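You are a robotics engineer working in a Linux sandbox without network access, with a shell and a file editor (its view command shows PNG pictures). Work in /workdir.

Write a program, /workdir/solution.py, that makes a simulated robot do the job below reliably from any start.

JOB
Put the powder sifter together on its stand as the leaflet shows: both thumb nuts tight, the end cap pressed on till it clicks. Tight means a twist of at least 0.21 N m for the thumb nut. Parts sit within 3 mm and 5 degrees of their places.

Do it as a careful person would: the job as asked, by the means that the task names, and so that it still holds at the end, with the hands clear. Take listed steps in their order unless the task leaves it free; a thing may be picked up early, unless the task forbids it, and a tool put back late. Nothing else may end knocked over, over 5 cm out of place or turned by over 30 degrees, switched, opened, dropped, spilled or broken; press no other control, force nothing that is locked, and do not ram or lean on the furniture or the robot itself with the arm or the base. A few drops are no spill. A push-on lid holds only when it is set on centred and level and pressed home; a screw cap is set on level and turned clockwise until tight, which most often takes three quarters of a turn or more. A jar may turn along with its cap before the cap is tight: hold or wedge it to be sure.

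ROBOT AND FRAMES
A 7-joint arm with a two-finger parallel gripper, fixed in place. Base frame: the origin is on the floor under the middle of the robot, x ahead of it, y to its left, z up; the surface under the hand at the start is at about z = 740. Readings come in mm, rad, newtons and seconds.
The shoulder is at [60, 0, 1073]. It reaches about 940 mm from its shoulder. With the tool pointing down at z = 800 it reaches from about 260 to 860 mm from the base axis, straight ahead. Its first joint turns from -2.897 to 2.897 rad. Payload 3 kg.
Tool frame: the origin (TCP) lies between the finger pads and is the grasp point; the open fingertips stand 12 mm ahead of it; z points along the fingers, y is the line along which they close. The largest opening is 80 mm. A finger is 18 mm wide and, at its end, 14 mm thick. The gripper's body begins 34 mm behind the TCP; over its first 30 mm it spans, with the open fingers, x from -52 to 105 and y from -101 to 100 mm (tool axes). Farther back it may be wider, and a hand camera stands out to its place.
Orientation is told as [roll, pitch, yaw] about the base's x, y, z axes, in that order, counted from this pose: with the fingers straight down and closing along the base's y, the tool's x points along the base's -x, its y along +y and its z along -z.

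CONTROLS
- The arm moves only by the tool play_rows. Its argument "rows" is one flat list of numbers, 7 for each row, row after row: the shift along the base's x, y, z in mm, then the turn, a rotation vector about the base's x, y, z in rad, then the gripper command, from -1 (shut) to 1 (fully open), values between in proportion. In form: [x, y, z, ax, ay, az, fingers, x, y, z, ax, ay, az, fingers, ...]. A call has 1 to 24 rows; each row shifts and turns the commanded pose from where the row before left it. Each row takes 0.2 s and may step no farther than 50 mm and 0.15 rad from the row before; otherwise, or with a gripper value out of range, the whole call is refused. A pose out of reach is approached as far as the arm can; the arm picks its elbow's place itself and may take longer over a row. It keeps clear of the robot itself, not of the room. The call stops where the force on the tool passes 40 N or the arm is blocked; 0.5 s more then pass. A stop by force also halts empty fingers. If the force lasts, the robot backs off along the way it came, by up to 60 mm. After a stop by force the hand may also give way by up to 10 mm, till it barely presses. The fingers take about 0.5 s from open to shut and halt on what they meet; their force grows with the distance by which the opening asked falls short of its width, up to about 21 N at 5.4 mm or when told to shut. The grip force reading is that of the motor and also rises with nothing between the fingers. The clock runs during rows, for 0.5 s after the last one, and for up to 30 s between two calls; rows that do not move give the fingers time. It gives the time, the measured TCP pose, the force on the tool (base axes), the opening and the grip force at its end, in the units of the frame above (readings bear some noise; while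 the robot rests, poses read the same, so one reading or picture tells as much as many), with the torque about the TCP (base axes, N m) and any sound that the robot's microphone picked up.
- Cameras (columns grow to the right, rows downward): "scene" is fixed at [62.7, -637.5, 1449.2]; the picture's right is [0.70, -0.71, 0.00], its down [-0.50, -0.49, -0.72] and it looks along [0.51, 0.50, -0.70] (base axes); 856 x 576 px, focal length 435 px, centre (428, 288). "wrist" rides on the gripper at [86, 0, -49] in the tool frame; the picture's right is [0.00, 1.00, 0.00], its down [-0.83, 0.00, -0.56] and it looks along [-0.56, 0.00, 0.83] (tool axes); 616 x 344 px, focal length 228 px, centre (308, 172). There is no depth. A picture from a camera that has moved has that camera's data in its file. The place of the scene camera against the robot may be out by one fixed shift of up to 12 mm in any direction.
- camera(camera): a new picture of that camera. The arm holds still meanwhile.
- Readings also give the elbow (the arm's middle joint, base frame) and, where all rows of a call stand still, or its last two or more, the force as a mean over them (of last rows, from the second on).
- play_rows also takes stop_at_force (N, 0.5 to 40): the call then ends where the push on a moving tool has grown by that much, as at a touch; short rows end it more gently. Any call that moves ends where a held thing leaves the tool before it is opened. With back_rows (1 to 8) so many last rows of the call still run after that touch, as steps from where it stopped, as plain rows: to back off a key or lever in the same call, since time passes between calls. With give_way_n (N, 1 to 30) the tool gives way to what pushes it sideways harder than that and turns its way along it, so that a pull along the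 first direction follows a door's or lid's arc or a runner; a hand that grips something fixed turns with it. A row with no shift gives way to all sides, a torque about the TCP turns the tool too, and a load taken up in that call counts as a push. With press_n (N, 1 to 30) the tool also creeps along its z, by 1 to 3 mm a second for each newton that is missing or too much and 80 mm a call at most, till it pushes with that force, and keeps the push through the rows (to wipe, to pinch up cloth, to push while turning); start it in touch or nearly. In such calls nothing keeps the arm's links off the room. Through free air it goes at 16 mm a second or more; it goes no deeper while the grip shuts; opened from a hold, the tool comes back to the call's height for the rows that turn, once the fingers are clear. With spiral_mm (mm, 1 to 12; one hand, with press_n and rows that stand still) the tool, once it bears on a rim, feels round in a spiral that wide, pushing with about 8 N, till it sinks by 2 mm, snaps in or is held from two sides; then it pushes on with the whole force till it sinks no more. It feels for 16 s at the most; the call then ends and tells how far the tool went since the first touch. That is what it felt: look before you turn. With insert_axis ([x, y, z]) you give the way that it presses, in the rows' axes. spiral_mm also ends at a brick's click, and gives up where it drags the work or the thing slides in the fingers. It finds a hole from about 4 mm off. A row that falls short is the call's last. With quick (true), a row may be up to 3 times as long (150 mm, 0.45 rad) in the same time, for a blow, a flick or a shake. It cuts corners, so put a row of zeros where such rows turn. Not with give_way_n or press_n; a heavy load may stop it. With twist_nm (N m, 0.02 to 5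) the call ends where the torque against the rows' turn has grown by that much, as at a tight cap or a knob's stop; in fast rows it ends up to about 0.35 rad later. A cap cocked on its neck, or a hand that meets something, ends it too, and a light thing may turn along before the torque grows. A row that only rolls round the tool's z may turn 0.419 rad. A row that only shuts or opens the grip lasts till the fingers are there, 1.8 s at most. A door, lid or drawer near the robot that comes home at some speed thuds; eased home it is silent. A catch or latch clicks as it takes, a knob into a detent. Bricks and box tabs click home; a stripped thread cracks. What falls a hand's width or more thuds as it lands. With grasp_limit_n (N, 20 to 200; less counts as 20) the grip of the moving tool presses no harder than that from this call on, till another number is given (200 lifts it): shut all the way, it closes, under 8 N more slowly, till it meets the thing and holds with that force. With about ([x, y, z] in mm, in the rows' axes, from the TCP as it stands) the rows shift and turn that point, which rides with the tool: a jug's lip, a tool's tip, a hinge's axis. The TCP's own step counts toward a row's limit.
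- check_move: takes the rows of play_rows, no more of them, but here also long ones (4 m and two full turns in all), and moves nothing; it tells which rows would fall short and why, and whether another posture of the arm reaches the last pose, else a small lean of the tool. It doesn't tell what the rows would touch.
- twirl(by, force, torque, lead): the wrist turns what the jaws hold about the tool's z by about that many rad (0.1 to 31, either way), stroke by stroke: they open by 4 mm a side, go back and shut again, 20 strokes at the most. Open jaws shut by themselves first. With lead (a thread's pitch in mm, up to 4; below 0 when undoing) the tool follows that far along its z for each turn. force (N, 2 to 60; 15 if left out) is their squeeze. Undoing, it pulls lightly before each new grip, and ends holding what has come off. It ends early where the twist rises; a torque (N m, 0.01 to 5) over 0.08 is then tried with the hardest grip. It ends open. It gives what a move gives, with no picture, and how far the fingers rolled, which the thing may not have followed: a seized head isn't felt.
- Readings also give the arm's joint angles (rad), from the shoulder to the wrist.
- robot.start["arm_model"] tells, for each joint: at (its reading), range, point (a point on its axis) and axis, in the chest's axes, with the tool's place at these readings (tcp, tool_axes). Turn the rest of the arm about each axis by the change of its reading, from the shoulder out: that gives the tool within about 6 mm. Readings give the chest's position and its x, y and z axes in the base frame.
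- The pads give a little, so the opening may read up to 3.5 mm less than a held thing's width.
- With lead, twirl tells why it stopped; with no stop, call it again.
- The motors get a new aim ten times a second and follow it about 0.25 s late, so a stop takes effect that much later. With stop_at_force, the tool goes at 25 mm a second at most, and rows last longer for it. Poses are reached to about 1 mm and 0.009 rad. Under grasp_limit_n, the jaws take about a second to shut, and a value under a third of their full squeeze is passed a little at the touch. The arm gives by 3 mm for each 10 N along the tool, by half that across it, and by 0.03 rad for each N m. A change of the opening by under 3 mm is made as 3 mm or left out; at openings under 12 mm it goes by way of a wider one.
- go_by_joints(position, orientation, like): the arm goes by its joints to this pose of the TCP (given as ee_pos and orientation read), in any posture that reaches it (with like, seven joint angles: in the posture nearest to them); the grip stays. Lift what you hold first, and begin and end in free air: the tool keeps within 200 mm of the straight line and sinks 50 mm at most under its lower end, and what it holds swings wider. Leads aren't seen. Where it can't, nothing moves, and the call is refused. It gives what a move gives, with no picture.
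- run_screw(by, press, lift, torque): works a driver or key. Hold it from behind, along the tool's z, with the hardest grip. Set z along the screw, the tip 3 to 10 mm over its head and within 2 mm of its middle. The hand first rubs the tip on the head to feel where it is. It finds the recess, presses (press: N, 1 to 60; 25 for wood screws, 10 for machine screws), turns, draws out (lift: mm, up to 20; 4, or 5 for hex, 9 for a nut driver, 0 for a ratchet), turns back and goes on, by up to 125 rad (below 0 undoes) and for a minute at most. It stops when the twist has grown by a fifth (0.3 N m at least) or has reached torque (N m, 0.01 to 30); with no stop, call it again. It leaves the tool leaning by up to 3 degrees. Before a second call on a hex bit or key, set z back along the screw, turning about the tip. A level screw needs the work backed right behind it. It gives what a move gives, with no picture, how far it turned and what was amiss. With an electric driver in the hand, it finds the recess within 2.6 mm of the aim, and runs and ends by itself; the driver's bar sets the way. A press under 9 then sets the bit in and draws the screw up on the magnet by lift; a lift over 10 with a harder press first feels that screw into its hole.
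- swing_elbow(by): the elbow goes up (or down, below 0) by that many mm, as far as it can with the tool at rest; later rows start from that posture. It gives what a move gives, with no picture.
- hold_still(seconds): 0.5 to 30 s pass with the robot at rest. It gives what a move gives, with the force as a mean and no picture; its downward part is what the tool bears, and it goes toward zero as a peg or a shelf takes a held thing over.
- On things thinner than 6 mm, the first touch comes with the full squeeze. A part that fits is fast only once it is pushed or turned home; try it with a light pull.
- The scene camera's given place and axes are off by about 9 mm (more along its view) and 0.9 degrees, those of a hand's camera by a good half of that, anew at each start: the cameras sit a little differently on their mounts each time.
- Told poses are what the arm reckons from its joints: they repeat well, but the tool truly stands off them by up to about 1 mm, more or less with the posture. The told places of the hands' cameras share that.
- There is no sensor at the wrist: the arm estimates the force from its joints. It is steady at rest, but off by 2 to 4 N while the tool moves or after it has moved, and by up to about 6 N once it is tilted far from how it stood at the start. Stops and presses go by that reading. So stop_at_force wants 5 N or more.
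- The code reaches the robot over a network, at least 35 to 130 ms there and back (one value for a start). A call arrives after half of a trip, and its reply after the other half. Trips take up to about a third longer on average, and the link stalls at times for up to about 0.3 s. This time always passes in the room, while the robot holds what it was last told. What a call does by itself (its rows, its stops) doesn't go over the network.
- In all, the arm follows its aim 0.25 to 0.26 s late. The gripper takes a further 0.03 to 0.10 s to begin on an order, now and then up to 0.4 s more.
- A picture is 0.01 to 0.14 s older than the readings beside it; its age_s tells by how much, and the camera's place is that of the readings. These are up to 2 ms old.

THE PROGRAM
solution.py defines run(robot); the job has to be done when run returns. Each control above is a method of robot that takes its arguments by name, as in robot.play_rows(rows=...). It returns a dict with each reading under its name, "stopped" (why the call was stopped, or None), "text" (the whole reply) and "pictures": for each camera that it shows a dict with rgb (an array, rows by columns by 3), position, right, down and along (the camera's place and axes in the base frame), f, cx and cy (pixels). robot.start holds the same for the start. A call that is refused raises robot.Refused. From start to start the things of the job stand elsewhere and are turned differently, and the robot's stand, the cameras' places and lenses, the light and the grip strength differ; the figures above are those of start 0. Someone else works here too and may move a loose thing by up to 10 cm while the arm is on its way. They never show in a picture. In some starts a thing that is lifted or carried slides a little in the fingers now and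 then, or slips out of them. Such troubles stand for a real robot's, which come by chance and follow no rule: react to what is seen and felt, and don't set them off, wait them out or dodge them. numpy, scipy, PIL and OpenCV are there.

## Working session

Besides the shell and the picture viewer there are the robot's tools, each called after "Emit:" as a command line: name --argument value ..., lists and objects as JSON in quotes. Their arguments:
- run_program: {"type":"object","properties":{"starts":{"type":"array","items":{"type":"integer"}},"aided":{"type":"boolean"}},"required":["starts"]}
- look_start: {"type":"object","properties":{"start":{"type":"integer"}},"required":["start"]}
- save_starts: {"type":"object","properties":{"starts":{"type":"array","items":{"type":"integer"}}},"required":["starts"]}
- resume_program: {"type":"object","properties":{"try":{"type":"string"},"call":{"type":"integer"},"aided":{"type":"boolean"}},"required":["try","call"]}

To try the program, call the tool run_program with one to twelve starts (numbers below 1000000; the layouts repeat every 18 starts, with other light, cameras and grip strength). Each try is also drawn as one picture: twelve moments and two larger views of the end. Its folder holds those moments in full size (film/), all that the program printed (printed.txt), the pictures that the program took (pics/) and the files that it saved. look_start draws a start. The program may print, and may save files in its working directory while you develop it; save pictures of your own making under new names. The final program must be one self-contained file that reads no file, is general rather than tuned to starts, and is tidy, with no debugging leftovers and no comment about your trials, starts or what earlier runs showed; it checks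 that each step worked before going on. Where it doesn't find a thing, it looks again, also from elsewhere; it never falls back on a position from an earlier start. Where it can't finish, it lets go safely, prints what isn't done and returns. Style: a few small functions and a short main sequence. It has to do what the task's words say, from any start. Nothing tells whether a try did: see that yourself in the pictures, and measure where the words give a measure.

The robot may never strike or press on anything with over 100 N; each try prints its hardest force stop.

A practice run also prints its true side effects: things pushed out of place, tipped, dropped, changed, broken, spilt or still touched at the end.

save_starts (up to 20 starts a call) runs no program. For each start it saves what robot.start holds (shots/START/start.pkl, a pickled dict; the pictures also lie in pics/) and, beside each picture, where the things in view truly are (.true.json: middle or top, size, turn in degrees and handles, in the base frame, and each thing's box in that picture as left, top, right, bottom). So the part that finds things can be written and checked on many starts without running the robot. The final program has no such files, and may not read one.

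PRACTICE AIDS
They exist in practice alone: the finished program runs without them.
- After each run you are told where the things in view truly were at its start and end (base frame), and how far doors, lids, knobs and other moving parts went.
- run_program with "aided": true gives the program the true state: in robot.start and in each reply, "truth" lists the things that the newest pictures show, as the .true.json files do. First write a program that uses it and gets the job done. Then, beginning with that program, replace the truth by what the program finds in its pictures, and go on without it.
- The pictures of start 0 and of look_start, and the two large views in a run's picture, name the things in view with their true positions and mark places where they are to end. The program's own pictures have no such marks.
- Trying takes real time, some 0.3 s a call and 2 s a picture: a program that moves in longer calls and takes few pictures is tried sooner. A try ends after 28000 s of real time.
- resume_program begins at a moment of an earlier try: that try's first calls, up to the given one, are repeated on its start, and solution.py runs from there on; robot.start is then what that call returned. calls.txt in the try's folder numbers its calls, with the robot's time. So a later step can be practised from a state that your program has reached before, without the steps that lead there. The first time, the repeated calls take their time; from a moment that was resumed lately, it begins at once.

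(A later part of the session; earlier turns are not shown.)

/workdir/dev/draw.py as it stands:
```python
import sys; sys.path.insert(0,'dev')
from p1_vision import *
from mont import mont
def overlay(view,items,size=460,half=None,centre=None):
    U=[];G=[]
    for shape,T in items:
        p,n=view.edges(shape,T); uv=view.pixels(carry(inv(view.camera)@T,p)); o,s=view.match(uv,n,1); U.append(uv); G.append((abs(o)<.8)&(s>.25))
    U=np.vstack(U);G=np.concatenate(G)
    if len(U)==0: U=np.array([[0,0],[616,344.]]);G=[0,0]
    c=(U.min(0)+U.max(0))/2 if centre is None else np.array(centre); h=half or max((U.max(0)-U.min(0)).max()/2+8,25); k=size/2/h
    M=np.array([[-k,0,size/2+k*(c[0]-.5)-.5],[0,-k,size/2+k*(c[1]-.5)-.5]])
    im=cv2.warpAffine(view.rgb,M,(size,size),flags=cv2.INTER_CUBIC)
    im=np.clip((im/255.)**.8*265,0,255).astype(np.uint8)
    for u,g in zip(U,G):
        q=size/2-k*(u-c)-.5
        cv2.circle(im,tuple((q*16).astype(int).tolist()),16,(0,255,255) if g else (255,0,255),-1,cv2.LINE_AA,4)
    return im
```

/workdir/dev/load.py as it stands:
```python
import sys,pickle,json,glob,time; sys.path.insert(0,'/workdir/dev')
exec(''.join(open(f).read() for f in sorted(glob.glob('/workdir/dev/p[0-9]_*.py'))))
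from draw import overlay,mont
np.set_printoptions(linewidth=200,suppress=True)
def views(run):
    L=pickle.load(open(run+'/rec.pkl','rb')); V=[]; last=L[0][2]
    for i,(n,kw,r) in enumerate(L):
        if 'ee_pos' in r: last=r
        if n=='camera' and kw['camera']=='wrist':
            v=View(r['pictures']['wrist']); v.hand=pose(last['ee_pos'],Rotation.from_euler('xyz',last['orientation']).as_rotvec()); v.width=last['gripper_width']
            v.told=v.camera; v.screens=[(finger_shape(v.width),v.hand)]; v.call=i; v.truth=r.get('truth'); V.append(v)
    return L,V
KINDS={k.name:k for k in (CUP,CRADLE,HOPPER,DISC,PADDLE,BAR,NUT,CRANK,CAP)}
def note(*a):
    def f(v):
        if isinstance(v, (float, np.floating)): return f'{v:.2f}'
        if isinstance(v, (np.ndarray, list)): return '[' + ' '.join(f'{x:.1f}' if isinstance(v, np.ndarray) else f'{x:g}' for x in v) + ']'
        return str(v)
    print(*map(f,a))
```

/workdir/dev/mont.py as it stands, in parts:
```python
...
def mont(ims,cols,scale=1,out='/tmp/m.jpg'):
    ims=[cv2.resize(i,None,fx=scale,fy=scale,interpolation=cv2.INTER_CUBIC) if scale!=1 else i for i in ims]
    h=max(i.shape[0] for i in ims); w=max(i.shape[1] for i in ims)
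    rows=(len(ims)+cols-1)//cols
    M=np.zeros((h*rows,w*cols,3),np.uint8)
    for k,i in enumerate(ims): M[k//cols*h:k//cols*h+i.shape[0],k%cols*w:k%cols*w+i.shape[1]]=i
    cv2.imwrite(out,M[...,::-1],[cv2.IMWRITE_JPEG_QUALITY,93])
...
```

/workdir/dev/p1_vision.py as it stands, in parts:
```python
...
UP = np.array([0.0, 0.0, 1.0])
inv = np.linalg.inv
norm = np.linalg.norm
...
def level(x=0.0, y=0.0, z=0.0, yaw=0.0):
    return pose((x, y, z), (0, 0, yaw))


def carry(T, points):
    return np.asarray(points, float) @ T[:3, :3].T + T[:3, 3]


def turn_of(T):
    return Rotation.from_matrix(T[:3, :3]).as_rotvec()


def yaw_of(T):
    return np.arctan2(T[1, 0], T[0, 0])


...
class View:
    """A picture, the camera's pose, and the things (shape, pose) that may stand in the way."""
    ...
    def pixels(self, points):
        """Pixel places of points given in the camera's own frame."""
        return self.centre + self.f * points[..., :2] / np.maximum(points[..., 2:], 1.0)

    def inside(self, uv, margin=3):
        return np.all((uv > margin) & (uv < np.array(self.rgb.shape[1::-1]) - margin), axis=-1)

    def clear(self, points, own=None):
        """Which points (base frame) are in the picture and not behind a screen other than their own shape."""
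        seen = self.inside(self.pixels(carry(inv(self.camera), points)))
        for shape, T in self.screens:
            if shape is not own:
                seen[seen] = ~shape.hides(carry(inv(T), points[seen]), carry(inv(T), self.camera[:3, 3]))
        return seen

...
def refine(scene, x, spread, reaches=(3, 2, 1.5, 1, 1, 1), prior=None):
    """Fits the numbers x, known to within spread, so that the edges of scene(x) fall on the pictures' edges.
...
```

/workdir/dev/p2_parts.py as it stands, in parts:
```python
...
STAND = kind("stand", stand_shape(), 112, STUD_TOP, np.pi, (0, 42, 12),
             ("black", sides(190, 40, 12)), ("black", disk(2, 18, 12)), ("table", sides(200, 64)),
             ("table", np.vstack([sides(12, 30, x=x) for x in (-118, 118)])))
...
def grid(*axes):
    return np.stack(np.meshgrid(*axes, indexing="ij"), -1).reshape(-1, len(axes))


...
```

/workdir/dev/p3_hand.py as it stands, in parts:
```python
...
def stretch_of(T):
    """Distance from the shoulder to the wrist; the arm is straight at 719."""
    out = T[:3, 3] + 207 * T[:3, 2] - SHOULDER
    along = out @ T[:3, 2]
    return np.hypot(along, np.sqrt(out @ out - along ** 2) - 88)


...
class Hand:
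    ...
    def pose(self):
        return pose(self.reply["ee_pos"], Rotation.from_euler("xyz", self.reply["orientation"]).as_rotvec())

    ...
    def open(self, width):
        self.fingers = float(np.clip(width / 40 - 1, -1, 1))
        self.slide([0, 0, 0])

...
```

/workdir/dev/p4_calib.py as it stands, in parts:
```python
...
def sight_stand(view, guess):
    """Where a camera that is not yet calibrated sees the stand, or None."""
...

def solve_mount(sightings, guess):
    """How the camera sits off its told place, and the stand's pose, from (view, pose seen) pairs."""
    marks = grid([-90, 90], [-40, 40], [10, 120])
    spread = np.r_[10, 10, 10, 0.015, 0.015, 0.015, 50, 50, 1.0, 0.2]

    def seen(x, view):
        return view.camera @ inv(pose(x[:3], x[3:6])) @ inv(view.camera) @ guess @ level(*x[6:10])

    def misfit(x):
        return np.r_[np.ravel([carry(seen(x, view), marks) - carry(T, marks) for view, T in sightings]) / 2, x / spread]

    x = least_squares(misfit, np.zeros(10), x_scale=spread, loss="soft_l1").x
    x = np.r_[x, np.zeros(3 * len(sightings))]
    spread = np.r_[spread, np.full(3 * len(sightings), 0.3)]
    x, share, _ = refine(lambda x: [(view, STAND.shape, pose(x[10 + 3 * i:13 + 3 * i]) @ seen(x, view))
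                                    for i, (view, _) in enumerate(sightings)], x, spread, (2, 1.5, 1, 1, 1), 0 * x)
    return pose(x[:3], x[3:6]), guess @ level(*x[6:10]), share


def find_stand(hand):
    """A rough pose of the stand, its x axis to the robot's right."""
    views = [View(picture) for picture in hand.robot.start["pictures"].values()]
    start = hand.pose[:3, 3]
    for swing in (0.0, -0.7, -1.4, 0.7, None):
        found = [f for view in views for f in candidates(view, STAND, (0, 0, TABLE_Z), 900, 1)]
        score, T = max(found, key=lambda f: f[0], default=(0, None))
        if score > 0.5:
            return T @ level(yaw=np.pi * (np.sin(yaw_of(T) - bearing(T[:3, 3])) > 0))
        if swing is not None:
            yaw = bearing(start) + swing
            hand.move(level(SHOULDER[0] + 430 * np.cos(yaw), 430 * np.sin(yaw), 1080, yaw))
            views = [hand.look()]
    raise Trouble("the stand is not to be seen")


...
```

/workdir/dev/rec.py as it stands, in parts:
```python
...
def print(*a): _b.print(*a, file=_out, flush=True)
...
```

Emit:
run_program --starts '[37,39,40,41,42,43,46,47,48,49,51,52]'

```text
start 37: the program ran to its end; ended at 46 s after 17 calls; force stops 0; side effects: none; picture: runs/012_start37/film.png
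truly, at the start (base frame, mm): catch cup middle [421.0, 673.0, 770.0], turned -94.0 degrees; hopper cradle middle [255.0, 817.0, 746.0], turned -38.0 degrees; sifter hopper middle [89.0, 770.0, 776.0], turned 24.0 degrees; sieve disc middle [504.0, 587.0, 759.0], turned -55.0 degrees; sifter paddle middle [672.0, 343.0, 788.0], turned -74.0 degrees; bridge bar middle [600.0, 495.0, 746.0], turned -124.0 degrees; sifter crank middle [460.0, 332.0, 759.0], turned -121.0 degrees; thumb nut middle [136.0, 523.0, 748.0], turned 13.0 degrees; thumb nut middle [268.0, 391.0, 748.0], turned -84.0 degrees; end cap middle [644.0, 407.0, 748.0], turned -45.0 degrees
truly, at the end (base frame, mm): catch cup middle [421.0, 673.0, 770.0], turned -94.0 degrees; hopper cradle middle [255.0, 817.0, 746.0], turned -38.0 degrees; sifter hopper middle [89.0, 770.0, 776.0], turned 24.0 degrees; sieve disc middle [504.0, 587.0, 759.0], turned -55.0 degrees; sifter paddle middle [672.0, 343.0, 788.0], turned -74.0 degrees; bridge bar middle [600.0, 495.0, 746.0], turned -124.0 degrees; sifter crank middle [460.0, 332.0, 759.0], turned -121.0 degrees; thumb nut middle [136.0, 523.0, 748.0], turned 13.0 degrees; thumb nut middle [268.0, 391.0, 748.0], turned -84.0 degrees; end cap middle [644.0, 407.0, 748.0], turned -45.0 degrees; peg block middle [672.0, 343.0, 754.0], turned -74.0 degrees

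start 39: the program ran to its end; ended at 81 s after 30 calls; force stops 0; side effects: none; picture: runs/012_start39/film.png
truly, at the start (base frame, mm): catch cup middle [418.0, 542.0, 770.0], turned -122.0 degrees; hopper cradle middle [230.0, 729.0, 746.0], turned 177.0 degrees; sifter hopper middle [91.0, 636.0, 776.0], turned 146.0 degrees; sieve disc middle [454.0, 396.0, 759.0], turned 65.0 degrees; sifter paddle middle [515.0, 271.0, 788.0], turned -50.0 degrees; bridge bar middle [618.0, 309.0, 746.0], turned 152.0 degrees; sifter crank middle [401.0, 300.0, 759.0], turned 45.0 degrees; thumb nut middle [318.0, 265.0, 748.0], turned 37.0 degrees; thumb nut middle [363.0, 362.0, 748.0], turned 169.0 degrees; end cap middle [160.0, 435.0, 748.0], turned 35.0 degrees; peg block middle [515.0, 271.0, 754.0], turned -50.0 degrees
truly, at the end (base frame, mm): catch cup middle [418.0, 542.0, 770.0], turned -122.0 degrees; hopper cradle middle [230.0, 729.0, 746.0], turned 177.0 degrees; sifter hopper middle [91.0, 636.0, 776.0], turned 146.0 degrees; sieve disc middle [454.0, 396.0, 759.0], turned 65.0 degrees; sifter paddle middle [515.0, 271.0, 788.0], turned -50.0 degrees; bridge bar middle [618.0, 309.0, 746.0], turned 152.0 degrees; sifter crank middle [401.0, 300.0, 759.0], turned 45.0 degrees; thumb nut middle [318.0, 265.0, 748.0], turned 37.0 degrees; thumb nut middle [363.0, 362.0, 748.0], turned 169.0 degrees; end cap middle [160.0, 435.0, 748.0], turned 35.0 degrees; peg block middle [515.0, 271.0, 754.0], turned -50.0 degrees

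start 40: the program ran to its end; ended at 84 s after 30 calls; force stops 0; side effects: none; picture: runs/012_start40/film.png
truly, at the start (base frame, mm): catch cup middle [18.0, 748.0, 770.0], turned 135.0 degrees; hopper cradle middle [379.0, 699.0, 746.0], turned 123.0 degrees; sifter hopper middle [206.0, 691.0, 776.0], turned -132.0 degrees; sieve disc middle [328.0, 387.0, 759.0], turned 71.0 degrees; sifter paddle middle [499.0, 208.0, 788.0], turned -61.0 degrees; bridge bar middle [560.0, 503.0, 746.0], turned 37.0 degrees; sifter crank middle [430.0, 330.0, 759.0], turned -158.0 degrees; thumb nut middle [177.0, 567.0, 748.0], turned 151.0 degrees; thumb nut middle [222.0, 595.0, 748.0], turned -128.0 degrees; end cap middle [467.0, 544.0, 748.0], turned 16.0 degrees; peg block middle [499.0, 208.0, 754.0], turned -61.0 degrees
truly, at the end (base frame, mm): catch cup middle [18.0, 748.0, 770.0], turned 135.0 degrees; hopper cradle middle [379.0, 699.0, 746.0], turned 123.0 degrees; sifter hopper middle [206.0, 691.0, 776.0], turned -132.0 degrees; sieve disc middle [328.0, 387.0, 759.0], turned 71.0 degrees; sifter paddle middle [499.0, 208.0, 788.0], turned -61.0 degrees; bridge bar middle [560.0, 503.0, 746.0], turned 37.0 degrees; sifter crank middle [430.0, 330.0, 759.0], turned -158.0 degrees; thumb nut middle [177.0, 567.0, 748.0], turned 151.0 degrees; thumb nut middle [222.0, 595.0, 748.0], turned -128.0 degrees; end cap middle [467.0, 544.0, 748.0], turned 16.0 degrees; peg block middle [499.0, 208.0, 754.0], turned -61.0 degrees

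start 41: the program ran to its end; ended at 46 s after 17 calls; force stops 0; side effects: none; picture: runs/012_start41/film.png
truly, at the start (base frame, mm): catch cup middle [216.0, 406.0, 770.0], turned 173.0 degrees; hopper cradle middle [351.0, 693.0, 746.0], turned -45.0 degrees; sifter hopper middle [121.0, 678.0, 776.0], turned 131.0 degrees; sieve disc middle [364.0, 268.0, 759.0], turned 9.0 degrees; sifter paddle middle [537.0, 267.0, 788.0], turned -43.0 degrees; bridge bar middle [498.0, 561.0, 746.0], turned -81.0 degrees; sifter crank middle [567.0, 391.0, 759.0], turned -55.0 degrees; thumb nut middle [73.0, 753.0, 748.0], turned 131.0 degrees; thumb nut middle [383.0, 372.0, 748.0], turned 53.0 degrees; end cap middle [338.0, 597.0, 748.0], turned -93.0 degrees; peg block middle [537.0, 267.0, 754.0], turned -43.0 degrees
truly, at the end (base frame, mm): catch cup middle [216.0, 406.0, 770.0], turned 173.0 degrees; hopper cradle middle [351.0, 693.0, 746.0], turned -45.0 degrees; sifter hopper middle [121.0, 678.0, 776.0], turned 131.0 degrees; sieve disc middle [364.0, 268.0, 759.0], turned 9.0 degrees; sifter paddle middle [537.0, 267.0, 788.0], turned -43.0 degrees; bridge bar middle [498.0, 561.0, 746.0], turned -81.0 degrees; sifter crank middle [567.0, 391.0, 759.0], turned -55.0 degrees; thumb nut middle [73.0, 753.0, 748.0], turned 131.0 degrees; thumb nut middle [383.0, 372.0, 748.0], turned 53.0 degrees; end cap middle [338.0, 597.0, 748.0], turned -93.0 degrees; peg block middle [537.0, 267.0, 754.0], turned -43.0 degrees

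start 42: the program ran to its end; ended at 81 s after 30 calls; force stops 0; side effects: none; picture: runs/012_start42/film.png
truly, at the start (base frame, mm): catch cup middle [176.0, 517.0, 770.0], turned 179.0 degrees; hopper cradle middle [229.0, 723.0, 746.0], turned -50.0 degrees; sifter hopper middle [51.0, 666.0, 776.0], turned -109.0 degrees; sieve disc middle [511.0, 486.0, 759.0], turned 171.0 degrees; sifter paddle middle [453.0, 265.0, 788.0], turned -14.0 degrees; bridge bar middle [694.0, 418.0, 746.0], turned 173.0 degrees; sifter crank middle [432.0, 666.0, 759.0], turned -36.0 degrees; thumb nut middle [189.0, 424.0, 748.0], turned 80.0 degrees; thumb nut middle [532.0, 371.0, 748.0], turned 19.0 degrees; end cap middle [327.0, 301.0, 748.0], turned 141.0 degrees; peg block middle [453.0, 265.0, 754.0], turned -14.0 degrees
truly, at the end (base frame, mm): catch cup middle [176.0, 517.0, 770.0], turned 179.0 degrees; hopper cradle middle [229.0, 723.0, 746.0], turned -50.0 degrees; sifter hopper middle [51.0, 666.0, 776.0], turned -109.0 degrees; sieve disc middle [511.0, 486.0, 759.0], turned 171.0 degrees; sifter paddle middle [453.0, 265.0, 788.0], turned -14.0 degrees; bridge bar middle [694.0, 418.0, 746.0], turned 173.0 degrees; sifter crank middle [432.0, 666.0, 759.0], turned -36.0 degrees; thumb nut middle [189.0, 424.0, 748.0], turned 80.0 degrees; thumb nut middle [532.0, 371.0, 748.0], turned 19.0 degrees; end cap middle [327.0, 301.0, 748.0], turned 141.0 degrees; peg block middle [453.0, 265.0, 754.0], turned -14.0 degrees

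start 43: the program ran to its end; ended at 84 s after 30 calls; force stops 0; side effects: none; picture: runs/012_start43/film.png
truly, at the start (base frame, mm): catch cup middle [263.0, 378.0, 770.0], turned -90.0 degrees; hopper cradle middle [359.0, 671.0, 746.0], turned 159.0 degrees; sifter hopper middle [181.0, 464.0, 776.0], turned -80.0 degrees; sieve disc middle [396.0, 254.0, 759.0], turned 29.0 degrees; sifter paddle middle [572.0, 336.0, 788.0], turned -80.0 degrees; bridge bar middle [621.0, 448.0, 746.0], turned -55.0 degrees; sifter crank middle [458.0, 193.0, 759.0], turned -142.0 degrees; thumb nut middle [149.0, 754.0, 748.0], turned 39.0 degrees; thumb nut middle [521.0, 410.0, 748.0], turned 27.0 degrees; end cap middle [613.0, 217.0, 748.0], turned 2.0 degrees
truly, at the end (base frame, mm): catch cup middle [263.0, 378.0, 770.0], turned -90.0 degrees; hopper cradle middle [359.0, 671.0, 746.0], turned 159.0 degrees; sifter hopper middle [181.0, 464.0, 776.0], turned -80.0 degrees; sieve disc middle [396.0, 254.0, 759.0], turned 29.0 degrees; sifter paddle middle [572.0, 336.0, 788.0], turned -80.0 degrees; bridge bar middle [621.0, 448.0, 746.0], turned -55.0 degrees; sifter crank middle [458.0, 193.0, 759.0], turned -142.0 degrees; thumb nut middle [149.0, 754.0, 748.0], turned 39.0 degrees; thumb nut middle [521.0, 410.0, 748.0], turned 27.0 degrees; end cap middle [613.0, 217.0, 748.0], turned 2.0 degrees; peg block middle [572.0, 336.0, 754.0], turned -80.0 degrees

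start 46: the program ran to its end; ended at 82 s after 30 calls; force stops 0; side effects: none; picture: runs/012_start46/film.png
truly, at the start (base frame, mm): catch cup middle [41.0, 575.0, 770.0], turned -126.0 degrees; hopper cradle middle [248.0, 759.0, 746.0], turned 163.0 degrees; sifter hopper middle [69.0, 848.0, 776.0], turned 22.0 degrees; sieve disc middle [317.0, 369.0, 759.0], turned -50.0 degrees; sifter paddle middle [488.0, 285.0, 788.0], turned -46.0 degrees; bridge bar middle [495.0, 433.0, 746.0], turned -47.0 degrees; sifter crank middle [402.0, 596.0, 759.0], turned -90.0 degrees; thumb nut middle [111.0, 602.0, 748.0], turned 51.0 degrees; thumb nut middle [153.0, 533.0, 748.0], turned -118.0 degrees; end cap middle [387.0, 451.0, 748.0], turned -163.0 degrees; peg block middle [488.0, 285.0, 754.0], turned -46.0 degrees
truly, at the end (base frame, mm): catch cup middle [41.0, 575.0, 770.0], turned -126.0 degrees; hopper cradle middle [248.0, 759.0, 746.0], turned 163.0 degrees; sifter hopper middle [69.0, 848.0, 776.0], turned 22.0 degrees; sieve disc middle [317.0, 369.0, 759.0], turned -50.0 degrees; sifter paddle middle [488.0, 285.0, 788.0], turned -46.0 degrees; bridge bar middle [495.0, 433.0, 746.0], turned -47.0 degrees; sifter crank middle [402.0, 596.0, 759.0], turned -90.0 degrees; thumb nut middle [111.0, 602.0, 748.0], turned 51.0 degrees; thumb nut middle [153.0, 533.0, 748.0], turned -118.0 degrees; end cap middle [387.0, 451.0, 748.0], turned -163.0 degrees; peg block middle [488.0, 285.0, 754.0], turned -46.0 degrees

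start 47: the program ran to its end; ended at 81 s after 30 calls; force stops 0; side effects: none; picture: runs/012_start47/film.png
truly, at the start (base frame, mm): catch cup middle [22.0, 573.0, 770.0], turned 2.0 degrees; hopper cradle middle [170.0, 693.0, 746.0], turned -118.0 degrees; sifter hopper middle [73.0, 827.0, 776.0], turned -90.0 degrees; sieve disc middle [427.0, 543.0, 759.0], turned -53.0 degrees; sifter paddle middle [467.0, 224.0, 788.0], turned -57.0 degrees; bridge bar middle [611.0, 307.0, 746.0], turned 98.0 degrees; sifter crank middle [180.0, 365.0, 759.0], turned -75.0 degrees; thumb nut middle [341.0, 597.0, 748.0], turned -96.0 degrees; thumb nut middle [281.0, 305.0, 748.0], turned -122.0 degrees; end cap middle [527.0, 141.0, 748.0], turned -165.0 degrees; peg block middle [467.0, 224.0, 754.0], turned -57.0 degrees
truly, at the end (base frame, mm): catch cup middle [22.0, 573.0, 770.0], turned 2.0 degrees; hopper cradle middle [170.0, 693.0, 746.0], turned -118.0 degrees; sifter hopper middle [73.0, 827.0, 776.0], turned -90.0 degrees; sieve disc middle [427.0, 543.0, 759.0], turned -53.0 degrees; sifter paddle middle [467.0, 224.0, 788.0], turned -57.0 degrees; bridge bar middle [611.0, 307.0, 746.0], turned 98.0 degrees; sifter crank middle [180.0, 365.0, 759.0], turned -75.0 degrees; thumb nut middle [341.0, 597.0, 748.0], turned -96.0 degrees; thumb nut middle [281.0, 305.0, 748.0], turned -122.0 degrees; end cap middle [527.0, 141.0, 748.0], turned -165.0 degrees; peg block middle [467.0, 224.0, 754.0], turned -57.0 degrees

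start 48: the program ran to its end; ended at 66 s after 24 calls; force stops 0; side effects: none; picture: runs/012_start48/film.png
truly, at the start (base frame, mm): catch cup middle [105.0, 508.0, 770.0], turned -119.0 degrees; hopper cradle middle [240.0, 812.0, 746.0], turned -49.0 degrees; sifter hopper middle [47.0, 822.0, 776.0], turned 129.0 degrees; sieve disc middle [320.0, 273.0, 759.0], turned -32.0 degrees; sifter paddle middle [540.0, 262.0, 788.0], turned -35.0 degrees; bridge bar middle [639.0, 451.0, 746.0], turned 25.0 degrees; sifter crank middle [501.0, 529.0, 759.0], turned -122.0 degrees; thumb nut middle [191.0, 454.0, 748.0], turned 162.0 degrees; thumb nut middle [376.0, 604.0, 748.0], turned -57.0 degrees; end cap middle [321.0, 386.0, 748.0], turned -57.0 degrees; peg block middle [540.0, 262.0, 754.0], turned -35.0 degrees
truly, at the end (base frame, mm): catch cup middle [105.0, 508.0, 770.0], turned -119.0 degrees; hopper cradle middle [240.0, 812.0, 746.0], turned -49.0 degrees; sifter hopper middle [47.0, 822.0, 776.0], turned 129.0 degrees; sieve disc middle [320.0, 273.0, 759.0], turned -32.0 degrees; sifter paddle middle [540.0, 262.0, 788.0], turned -35.0 degrees; bridge bar middle [639.0, 451.0, 746.0], turned 25.0 degrees; sifter crank middle [501.0, 529.0, 759.0], turned -122.0 degrees; thumb nut middle [191.0, 454.0, 748.0], turned 162.0 degrees; thumb nut middle [376.0, 604.0, 748.0], turned -57.0 degrees; end cap middle [321.0, 386.0, 748.0], turned -57.0 degrees; leaflet middle [492.0, 800.0, 873.0], turned -46.0 degrees

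start 49: the program ran to its end; ended at 86 s after 30 calls; force stops 0; side effects: none; picture: runs/012_start49/film.png
truly, at the start (base frame, mm): catch cup middle [620.0, 132.0, 770.0], turned 88.0 degrees; hopper cradle middle [627.0, 460.0, 746.0], turned 122.0 degrees; sifter hopper middle [391.0, 346.0, 776.0], turned 92.0 degrees; sieve disc middle [394.0, 28.0, 759.0], turned -86.0 degrees; sifter paddle middle [538.0, -24.0, 788.0], turned -87.0 degrees; bridge bar middle [780.0, -46.0, 746.0], turned 13.0 degrees; sifter crank middle [717.0, 195.0, 759.0], turned -119.0 degrees; thumb nut middle [368.0, 458.0, 748.0], turned -52.0 degrees; thumb nut middle [394.0, 128.0, 748.0], turned -136.0 degrees; end cap middle [430.0, 202.0, 748.0], turned 18.0 degrees; peg block middle [538.0, -24.0, 754.0], turned -87.0 degrees
truly, at the end (base frame, mm): catch cup middle [620.0, 132.0, 770.0], turned 88.0 degrees; hopper cradle middle [627.0, 460.0, 746.0], turned 122.0 degrees; sifter hopper middle [391.0, 346.0, 776.0], turned 92.0 degrees; sieve disc middle [394.0, 28.0, 759.0], turned -86.0 degrees; sifter paddle middle [538.0, -24.0, 788.0], turned -87.0 degrees; bridge bar middle [780.0, -46.0, 746.0], turned 13.0 degrees; sifter crank middle [717.0, 195.0, 759.0], turned -119.0 degrees; thumb nut middle [368.0, 458.0, 748.0], turned -52.0 degrees; thumb nut middle [394.0, 128.0, 748.0], turned -136.0 degrees; end cap middle [430.0, 202.0, 748.0], turned 18.0 degrees; peg block middle [538.0, -24.0, 754.0], turned -87.0 degrees

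start 51: the program ran to its end; ended at 85 s after 30 calls; force stops 0; side effects: none; picture: runs/012_start51/film.png
truly, at the start (base frame, mm): catch cup middle [204.0, 357.0, 770.0], turned -150.0 degrees; hopper cradle middle [188.0, 602.0, 746.0], turned 41.0 degrees; sifter hopper middle [358.0, 597.0, 776.0], turned 33.0 degrees; sieve disc middle [577.0, 305.0, 759.0], turned 42.0 degrees; sifter paddle middle [669.0, 238.0, 788.0], turned -33.0 degrees; bridge bar middle [641.0, 419.0, 746.0], turned -47.0 degrees; sifter crank middle [406.0, 470.0, 759.0], turned -108.0 degrees; thumb nut middle [220.0, 509.0, 748.0], turned 134.0 degrees; thumb nut middle [514.0, 412.0, 748.0], turned 41.0 degrees; end cap middle [426.0, 135.0, 748.0], turned -27.0 degrees
truly, at the end (base frame, mm): catch cup middle [204.0, 357.0, 770.0], turned -150.0 degrees; hopper cradle middle [188.0, 602.0, 746.0], turned 41.0 degrees; sifter hopper middle [358.0, 597.0, 776.0], turned 33.0 degrees; sieve disc middle [577.0, 305.0, 759.0], turned 42.0 degrees; sifter paddle middle [669.0, 238.0, 788.0], turned -33.0 degrees; bridge bar middle [641.0, 419.0, 746.0], turned -47.0 degrees; sifter crank middle [406.0, 470.0, 759.0], turned -108.0 degrees; thumb nut middle [220.0, 509.0, 748.0], turned 134.0 degrees; thumb nut middle [514.0, 412.0, 748.0], turned 41.0 degrees; end cap middle [426.0, 135.0, 748.0], turned -27.0 degrees; peg block middle [669.0, 238.0, 754.0], turned -33.0 degrees

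start 52: the program ran to its end; ended at 66 s after 24 calls; force stops 0; side effects: none; picture: runs/012_start52/film.png
truly, at the start (base frame, mm): catch cup middle [201.0, 484.0, 770.0], turned 38.0 degrees; hopper cradle middle [266.0, 678.0, 746.0], turned -153.0 degrees; sifter hopper middle [1.0, 665.0, 776.0], turned 50.0 degrees; sieve disc middle [580.0, 390.0, 759.0], turned -73.0 degrees; sifter paddle middle [546.0, 216.0, 788.0], turned -40.0 degrees; bridge bar middle [787.0, 306.0, 746.0], turned -22.0 degrees; sifter crank middle [591.0, 89.0, 759.0], turned -109.0 degrees; thumb nut middle [540.0, 536.0, 748.0], turned 137.0 degrees; thumb nut middle [485.0, 566.0, 748.0], turned 48.0 degrees; end cap middle [748.0, 471.0, 748.0], turned -49.0 degrees; peg block middle [546.0, 216.0, 754.0], turned -40.0 degrees
truly, at the end (base frame, mm): catch cup middle [201.0, 484.0, 770.0], turned 38.0 degrees; hopper cradle middle [266.0, 678.0, 746.0], turned -153.0 degrees; sifter hopper middle [1.0, 665.0, 776.0], turned 50.0 degrees; sieve disc middle [580.0, 390.0, 759.0], turned -73.0 degrees; sifter paddle middle [546.0, 216.0, 788.0], turned -40.0 degrees; bridge bar middle [787.0, 306.0, 746.0], turned -22.0 degrees; thumb nut middle [540.0, 536.0, 748.0], turned 137.0 degrees; thumb nut middle [485.0, 566.0, 748.0], turned 48.0 degrees; end cap middle [748.0, 471.0, 748.0], turned -49.0 degrees; leaflet middle [628.0, 708.0, 873.0], turned -38.0 degrees
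```

```bash
cd /workdir; for d in $(ls -d runs/012*); do echo $d; cut -c1-330 $d/log.txt; done
```

```text
runs/012_start37
 10 mount [-2.1 -1.2 1.2] [-2.7 4.2 -11.0] [360.0 530.1 740.8] -44.33 0.83
 17 survey 3 crank[471. 348.]0.96 bar[597. 494.]0.95 cradle[256. 817.]0.92 disc[502. 584.]0.85 nut[138. 519.]0.85 cap[643. 407.]0.84 hopper[ 90. 768.]0.80 cup[418. 670.]0.77 paddle[678. 344.]0.70 nut[268. 386.]0.57
runs/012_start39
 10 mount [3.7 -1.8 4.6] [2.3 2.8 2.0] [289.9 530.5 739.7] -45.07 0.84
 30 survey 9 bar[617. 309.]0.99 cradle[230. 730.]0.92 crank[386. 285.]0.91 disc[454. 396.]0.88 cap[160. 435.]0.88 nut[318. 265.]0.86 cup[419. 541.]0.83 hopper[ 90. 636.]0.80 paddle[516. 270.]0.69 nut[363. 361.]0.50
runs/012_start40
 10 mount [1.2 -5.8 -3.7] [10.2 -3.9 8.4] [360.6 530.0 740.1] -45.02 0.86
 30 survey 9 disc[328. 387.]0.98 bar[560. 503.]0.98 crank[449. 337.]0.97 cradle[380. 700.]0.92 cap[466. 545.]0.85 nut[177. 567.]0.81 hopper[205. 691.]0.76 cup[ 19. 748.]0.74 paddle[499. 208.]0.66 nut[222. 595.]0.42
runs/012_start41
 10 mount [-7.0 -2.2 -0.4] [-1.9 2.3 -10.0] [289.6 530.0 739.4] -45.10 0.89
 17 survey 3 disc[363. 267.]0.99 bar[498. 560.]0.96 crank[554. 407.]0.92 hopper[121. 678.]0.85 cradle[352. 692.]0.84 cap[338. 596.]0.84 cup[216. 405.]0.80 paddle[537. 265.]0.79 nut[ 73. 752.]0.73 nut[383. 371.]0.63
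runs/012_start42
 10 mount [-3.2 -4.9 2.1] [0.3 -4.9 3.5] [324.8 494.9 740.1] -45.04 0.86
 30 survey 9 bar[694. 418.]0.99 cap[327. 301.]0.97 disc[510. 486.]0.94 hopper[ 51. 666.]0.93 crank[414. 678.]0.91 cradle[229. 723.]0.89 nut[189. 424.]0.88 cup[175. 518.]0.81 paddle[453. 264.]0.70 nut[531. 372.]0.48
runs/012_start43
 10 mount [-4.2 -8.0 5.4] [5.6 1.7 9.1] [360.5 459.7 740.1] -44.92 0.87
 30 survey 9 disc[396. 255.]0.98 bar[621. 448.]0.98 crank[474. 206.]0.97 hopper[182. 465.]0.96 cradle[360. 672.]0.91 cap[613. 216.]0.85 cup[263. 378.]0.79 paddle[573. 336.]0.72 nut[149. 753.]0.70 nut[520. 410.]0.45
runs/012_start46
 10 mount [5.5 -3.0 7.8] [-4.5 15.3 -10.6] [254.1 565.2 740.0] -44.69 0.82
 30 survey 9 bar[495. 433.]0.98 disc[317. 368.]0.95 crank[402. 617.]0.90 cradle[248. 761.]0.89 cup[ 42. 577.]0.84 cap[388. 451.]0.80 nut[111. 602.]0.70 paddle[491. 285.]0.69 hopper[ 68. 847.]0.61 nut[154. 534.]0.43
runs/012_start47
 10 mount [-2.6 -3.0 -7.8] [-5.8 9.8 -1.0] [255.2 494.3 740.5] -44.89 0.81
 30 survey 9 bar[613. 307.]0.98 disc[428. 543.]0.96 crank[176. 385.]0.94 cradle[172. 692.]0.84 cap[528. 140.]0.82 cup[ 24. 574.]0.73 nut[344. 597.]0.70 paddle[470. 224.]0.68 hopper[ 74. 826.]0.62 nut[282. 304.]0.38
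runs/012_start48
 10 mount [-3.8 -0.6 0.4] [12.1 -4.1 -3.6] [325.0 495.1 739.9] -45.02 0.87
 24 survey 6 bar[640. 451.]0.98 disc[320. 272.]0.91 nut[191. 454.]0.88 cradle[240. 811.]0.87 cap[322. 386.]0.85 cup[105. 508.]0.84 crank[513. 546.]0.81 hopper[ 47. 821.]0.66 paddle[540. 262.]0.65 nut[376. 604.]0.58
runs/012_start49
 10 mount [-2.5 -0.8 2.1] [1.4 0.3 1.5] [530.1 219.5 740.2] -90.27 0.77
 30 survey 9 bar[780. -48.]0.99 disc[395.  27.]0.97 crank[727. 212.]0.93 cap[431. 202.]0.93 cradle[628. 459.]0.82 hopper[392. 346.]0.71 nut[370. 457.]0.65 cup[619. 132.]0.63 paddle[539. -25.]0.62 nut[396. 127.]0.37
runs/012_start51
 10 mount [2.3 -1.4 0.8] [3.1 -18.3 -0.9] [360.5 388.6 740.0] -45.02 0.83
 30 survey 9 bar[642. 418.]0.91 cradle[188. 601.]0.87 crank[413. 489.]0.84 disc[577. 303.]0.79 cap[425. 135.]0.77 cup[205. 357.]0.66 paddle[672. 238.]0.58 hopper[357. 598.]0.56 nut[220. 508.]0.56 nut[512. 412.]0.41
runs/012_start52
 10 mount [-3.2 -0.1 -15.9] [-10.5 -4.3 3.4] [360.2 458.8 738.9] -45.13 0.86
 24 survey 6 bar[786. 305.]0.98 crank[596. 110.]0.94 cradle[265. 677.]0.90 disc[580. 389.]0.90 hopper[  1. 665.]0.85 cap[747. 471.]0.83 nut[538. 535.]0.76 cup[200. 484.]0.75 paddle[545. 215.]0.67 nut[483. 565.]0.55
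```

```bash
cd /workdir && cat > /tmp/e1.py <<'EOF'
exec(open('dev/load.py').read())
ims=[]
for s in (39,40,47,49):
    L,V=views(f'runs/012_start{s}'); B=pickle.load(open(f'runs/012_start{s}/bench.pkl','rb'))
    for n,T,sc in B['loose']:
        if n=='thumb nut':
            c=[]
            for v in V:
                v.camera=v.hand@B['mount']; p=carry(inv(v.camera),T[:3,3]+8*UP)
                if v.clear(T[None,:3,3])[0] and v.inside(v.pixels(p),30): c.append((norm(p),v))
            for d,v in sorted(c,key=lambda x:x[0])[:2]:
                uv=v.pixels(carry(inv(v.camera),T[:3,3]+8*UP)).astype(int)
                ims.append(v.rgb[uv[1]-25:uv[1]+25,uv[0]-25:uv[0]+25][::-1,::-1])
mont(ims,8,4.5)
for s in (37,47,41):
    L,V=views(f'runs/012_start{s}')
    for v in V[:8]:
        T=inv(v.hand)@v.told; print(s,v.call,T[:3,3].round(2),(1e3*turn_of(inv(inv(V[0].hand)@V[0].told)@T)).round(1), L[v.call-1][2]['orientation'], round(stretch_of(v.hand)))
EOF
python3 /tmp/e1.py
```

```text
37 2 [-86.29  -0.22  49.17] [ 0.  0. -0.] [0.0, -0.309, 0.789] 356
37 4 [-85.64  -0.23  50.1 ] [0.3 4.7 0.4] [0.0, -0.007, -0.316] 539
37 6 [-86.36   0.27  49.21] [0.7 2.2 0.7] [0.006, 0.506, 1.292] 685
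37 8 [-86.19   0.21  49.3 ] [-1.1  0.9 -0.1] [-0.005, 0.0, 2.089] 511
37 10 [-85.63   0.39  49.43] [1.  0.8 0. ] [0.002, 0.002, -2.696] 614
37 13 [-86.35  -0.24  49.29] [ 0.1  2.8 -0.6] [-0.007, 0.278, 0.794] 701
37 15 [-86.37  -0.08  49.32] [ 0.8  2.5 -0. ] [0.005, 0.279, 0.799] 580
37 17 [-86.33  -0.57  49.44] [ 0.4  3.  -0. ] [-0.002, 0.279, 0.796] 577
47 2 [-85.67   0.13  49.38] [ 0. -0. -0.] [-0.005, -0.314, 0.782] 281
47 4 [-86.27  -0.11  49.45] [ 0.8  0.2 -1. ] [0.005, -0.004, -0.312] 464
47 6 [-86.22   0.31  49.33] [-0.7 -2.   0.4] [0.0, 0.513, 1.288] 601
47 8 [-85.83  -0.02  49.44] [ 0.6 -1.9  0.1] [-0.003, -0.004, 2.089] 419
47 10 [-85.88   0.15  48.73] [-1.4 -2.8 -1.4] [0.011, 0.002, -2.695] 526
47 13 [-86.24   0.48  49.43] [-0.3 -1.6 -1.2] [-0.007, 0.281, 0.785] 657
47 15 [-86.31   0.31  49.13] [-1.  -2.3 -0.2] [0.004, 0.279, 0.789] 508
47 17 [-86.55   0.37  49.21] [-0.4 -1.3 -0.4] [-0.002, 0.277, 0.789] 476
41 2 [-85.53  -0.64  49.44] [ 0. -0.  0.] [0.0, -0.313, 0.789] 339
41 4 [-85.73  -0.21  49.23] [-2.7  0.6 -1.4] [-0.004, 0.002, -0.316] 523
41 6 [-85.76   0.52  49.26] [-0.1  0.5 -0.5] [0.005, 0.503, 1.29] 661
41 8 [-85.98  -0.22  49.47] [0.1 0.9 0. ] [0.0, -0.002, 2.086] 480
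41 10 [-86.2    0.17  49.13] [-3.9  2.4 -0. ] [-0.002, 0.002, -2.693] 585
41 13 [-86.09  -0.12  49.15] [-1.5  0.5 -0.4] [-0.002, 0.281, 0.782] 695
41 15 [-85.9    0.21  49.52] [-2.  -0.6 -1.5] [0.002, 0.281, 0.784] 550
41 17 [-85.74  -0.1   48.95] [-1.9 -0.1 -0.4] [0.0, 0.278, 0.784] 519
```

View /tmp/m.jpg

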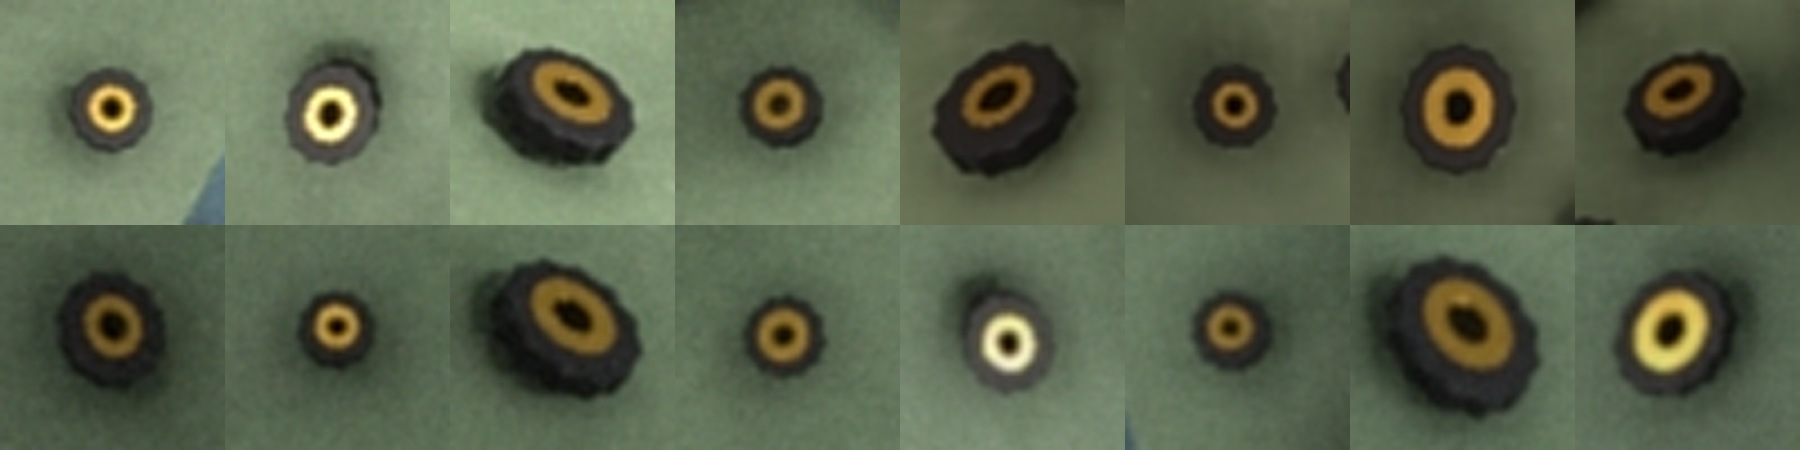

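```bash
cd /workdir && cat > /tmp/e2.py <<'EOF'
exec(open('dev/load.py').read())
for s in (37,47,46,49):
    L,V=views(f'runs/012_start{s}'); B=pickle.load(open(f'runs/012_start{s}/bench.pkl','rb'))
    st=L[0][2]; H0=pose(st['ee_pos'],Rotation.from_euler('xyz',st['orientation']).as_rotvec()); M0=inv(H0)@View(st['pictures']['wrist']).camera
    for mode in ('told','hand'):
        S=[]
        for v in V[:5]:
            v.camera=v.told if mode=='told' else v.hand@M0
            T=sight_stand(v,B['stand']); S.append((v,T))
        e,stand,sh=solve_mount(S,B['stand']); note(s,mode,e[:3,3],1e3*turn_of(e),stand[:3,3],np.degrees(yaw_of(stand)),sh)
    for v,T in S:
        v.camera=v.camera@e; x,sh,sc=refine(lambda x:[(v,STAND.shape,stand@pose(x[:3],x[3:]))],np.zeros(6),(3,3,3,.02,.02,.02)); note('   ',x[:3],1e3*x[3:],sh)
    if s==37: mont([overlay(v,[(STAND.shape,stand)],size=600) for v,T in S[:3]],3)
EOF
python3 /tmp/e2.py
```

```text
37 told [-0.9 -0.5 0.6] [-1.6 -0.3 -1.4] [360.0 530.1 741.4] -44.98 0.86
37 hand [-1.9 -1.1 1.0] [-3.0 3.4 -9.5] [359.9 530.2 741.1] -44.42 0.83
    [-1.7 0.4 -0.3] [4.1 -3.6 7.8] 0.91
    [0.3 -0.7 0.5] [-1.8 -5.2 1.3] 0.81
    [1.7 1.2 0.7] [2.6 -4.6 -3.9] 0.86
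    [0.1 -0.4 -1.0] [-2.1 -4.5 2.7] 0.92
    [0.5 -0.3 0.1] [-1.9 -6.4 -1.1] 0.92
47 told [-2.6 -2.6 -8.6] [-4.9 9.6 -2.1] [255.1 494.6 741.0] -44.84 0.81
47 hand [-2.6 -2.9 -8.0] [-5.8 9.7 -0.8] [255.2 494.3 740.7] -44.90 0.81
    [0.1 0.4 -0.3] [5.3 -3.6 -3.9] 0.85
    [-0.1 -0.0 0.5] [1.9 -0.7 0.7] 0.76
    [0.2 0.2 1.1] [2.2 -3.1 -0.6] 0.85
    [-0.3 -0.1 -0.8] [-1.1 -3.0 1.7] 0.82
    [0.3 0.2 -0.1] [5.0 -3.1 -2.2] 0.87
46 told [6.1 -2.5 7.7] [-2.5 14.6 -8.4] [254.1 565.8 740.1] -44.69 0.82
46 hand [5.4 -3.0 7.8] [-4.5 15.5 -10.6] [254.1 565.2 740.0] -44.69 0.82
    [-0.6 0.6 -0.5] [2.6 0.2 -2.7] 0.83
    [-0.2 -0.6 0.8] [-0.7 -1.6 -0.4] 0.78
    [0.7 0.4 1.0] [-0.5 -3.2 -3.5] 0.85
    [-0.4 -0.1 -0.2] [-1.4 -1.1 1.2] 0.84
    [0.4 -0.1 -0.4] [-0.5 -0.7 2.3] 0.83
49 told [-3.7 -1.2 2.1] [0.7 2.5 -2.7] [530.1 219.3 740.0] -89.98 0.77
49 hand [-2.5 -0.8 2.1] [1.4 0.3 1.5] [530.1 219.5 740.3] -90.27 0.77
    [0.2 0.8 -0.5] [3.4 -0.8 0.0] 0.81
    [-0.1 -0.2 -0.1] [-1.5 0.6 -0.2] 0.72
    [-0.4 0.2 0.5] [0.8 -0.1 -1.0] 0.82
    [0.5 -0.2 -0.1] [-2.2 -1.0 0.3] 0.77
    [-0.2 -0.3 -0.1] [1.4 2.1 -1.1] 0.78
```

View /tmp/m.jpg

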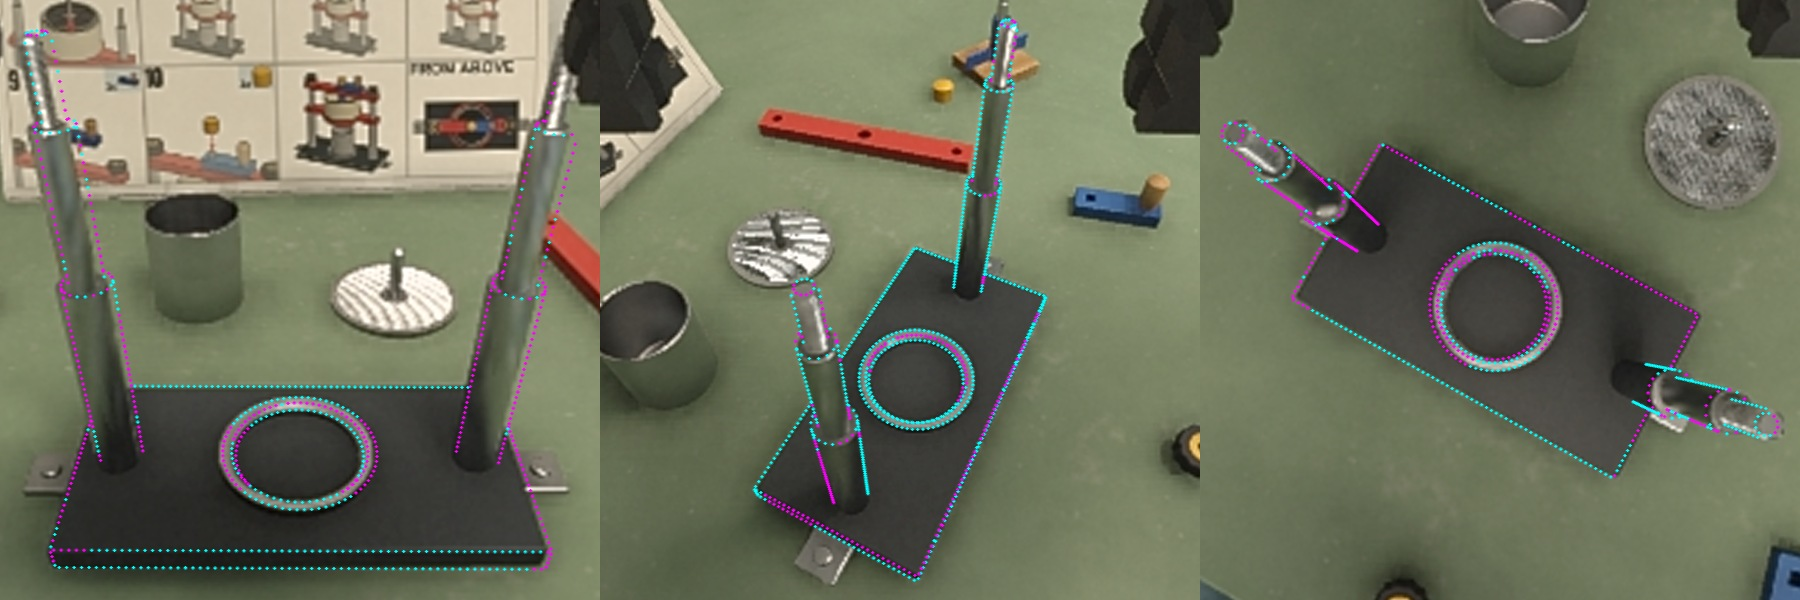

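```bash
cd /workdir && python3 - <<'EOF'
p=open('dev/p4_calib.py').read()
old=p[p.index('def solve_mount'):p.index('def find_stand')]
new='''def solve_mount(sightings, guess):
    """How the camera sits off its told place, and the stand's pose, from (view, pose seen) pairs.

    The unknowns are 6 numbers for the camera, 4 for the stand and 6 for the small error of each hand pose.
    """
    marks = grid([-90, 90], [-40, 40], [10, 120])
    spread = np.r_[10, 10, 10, 0.015, 0.015, 0.015, 50, 50, 1.0, 0.2, np.tile(np.repeat([0.3, 0.0015], 3), len(sightings))]

    def seen(x):
        errors = x[10:].reshape(-1, 6)
        cameras = [view.hand @ pose(e[:3], e[3:]) @ inv(view.hand) @ view.camera @ pose(x[:3], x[3:6])
                   for (view, _), e in zip(sightings, errors)]
        return [(view, STAND.shape, view.camera @ inv(camera) @ guess @ level(*x[6:10]))
                for (view, _), camera in zip(sightings, cameras)]

    def misfit(x):
        apart = [carry(T, marks) - carry(sighted, marks) for (_, _, T), (_, sighted) in zip(seen(x), sightings)]
        return np.r_[np.ravel(apart), x / spread]

    x = least_squares(misfit, 0 * spread, x_scale=spread, loss="soft_l1").x
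    x, share, _ = refine(seen, x, spread, (2, 1.5, 1, 1, 1), 0 * x)
    return pose(x[:3], x[3:6]), guess @ level(*x[6:10]), share


'''
open('dev/p4_calib.py','w').write(p.replace(old,new))
EOF
cat > /tmp/e2.py <<'EOF'
exec(open('dev/load.py').read())
for s in (37,39,40,41,42,43,46,47,48,49,51,52):
    L,V=views(f'runs/012_start{s}'); B=pickle.load(open(f'runs/012_start{s}/bench.pkl','rb'))
    st=L[0][2]; H0=pose(st['ee_pos'],Rotation.from_euler('xyz',st['orientation']).as_rotvec()); M0=inv(H0)@View(st['pictures']['wrist']).camera
    o=[]
    for mode in ('told','hand'):
        S=[]
        for v in V[:5]:
            v.camera=v.told if mode=='told' else v.hand@M0
            T=sight_stand(v,B['stand']); S.append((v,T))
        t=time.time(); e,stand,sh=solve_mount(S,B['stand']); o+=[mode,e[:3,3],1e3*turn_of(e),stand[:3,3],np.degrees(yaw_of(stand)),sh]
    note(s,*o,time.time()-t)
EOF
python3 /tmp/e2.py
```

```text
37 told [-0.6 -0.6 0.6] [-2.0 -0.6 -1.3] [359.4 530.4 741.4] -44.99 0.88 hand [-0.2 -0.9 1.0] [-2.6 -1.9 -0.5] [359.4 530.6 741.1] -45.00 0.88 0.47
39 told [3.5 -0.9 4.1] [1.9 2.1 2.3] [290.1 530.0 740.6] -45.09 0.84 hand [3.6 -1.8 4.5] [2.3 3.1 1.5] [289.9 530.4 739.7] -45.02 0.84 0.53
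40 told [1.0 -5.0 -3.9] [10.5 -2.5 6.9] [360.6 530.0 740.6] -44.96 0.86 hand [1.0 -5.7 -3.9] [10.3 -2.9 6.9] [360.5 530.1 740.3] -44.92 0.86 0.35
41 told [-6.8 -2.3 -0.2] [-2.2 1.7 -11.0] [289.7 529.7 739.3] -45.05 0.89 hand [-6.8 -2.3 -0.3] [-2.0 1.6 -8.7] [289.5 530.0 739.2] -45.19 0.89 0.38
42 told [-3.4 -5.1 2.6] [-1.5 -3.8 2.8] [325.2 494.9 740.1] -44.98 0.86 hand [-3.4 -5.0 2.1] [0.1 -4.6 2.9] [324.8 494.9 740.0] -45.01 0.86 0.42
43 told [-3.3 -7.7 4.8] [4.2 0.8 9.5] [360.8 459.9 740.9] -44.99 0.88 hand [-4.1 -7.9 5.2] [5.4 1.2 9.8] [360.6 459.7 740.4] -44.95 0.87 0.42
46 told [6.2 -2.5 7.6] [-2.5 14.4 -7.9] [254.1 565.8 740.1] -44.72 0.82 hand [5.9 -2.9 7.8] [-4.5 14.0 -8.2] [254.1 565.4 740.1] -44.85 0.82 0.40
47 told [-2.3 -2.6 -8.7] [-5.1 9.2 -1.6] [254.8 494.6 741.2] -44.88 0.82 hand [-2.4 -2.9 -8.1] [-5.8 9.6 -0.6] [255.0 494.4 740.9] -44.92 0.82 0.38
48 told [-3.5 0.1 -0.6] [9.3 -1.5 -5.9] [325.3 495.6 740.8] -44.93 0.87 hand [-4.1 -0.5 0.3] [12.1 -3.5 -4.6] [325.1 495.1 740.0] -44.96 0.87 0.38
49 told [-3.6 -1.1 1.9] [0.7 2.4 -2.6] [530.1 219.3 740.3] -89.97 0.77 hand [-2.7 -0.7 2.0] [1.4 0.9 0.7] [530.2 219.5 740.4] -90.21 0.78 0.34
51 told [2.4 -0.7 0.5] [1.2 -18.3 0.0] [361.0 388.8 740.5] -45.13 0.83 hand [2.6 -1.3 0.8] [3.1 -19.6 0.6] [360.5 388.7 740.1] -45.12 0.83 0.40
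52 told [-3.7 0.5 -16.4] [-9.5 -1.9 1.8] [360.6 459.3 739.4] -44.98 0.86 hand [-3.8 -0.1 -15.9] [-10.6 -2.7 1.1] [360.5 459.0 738.9] -44.98 0.87 0.35
```

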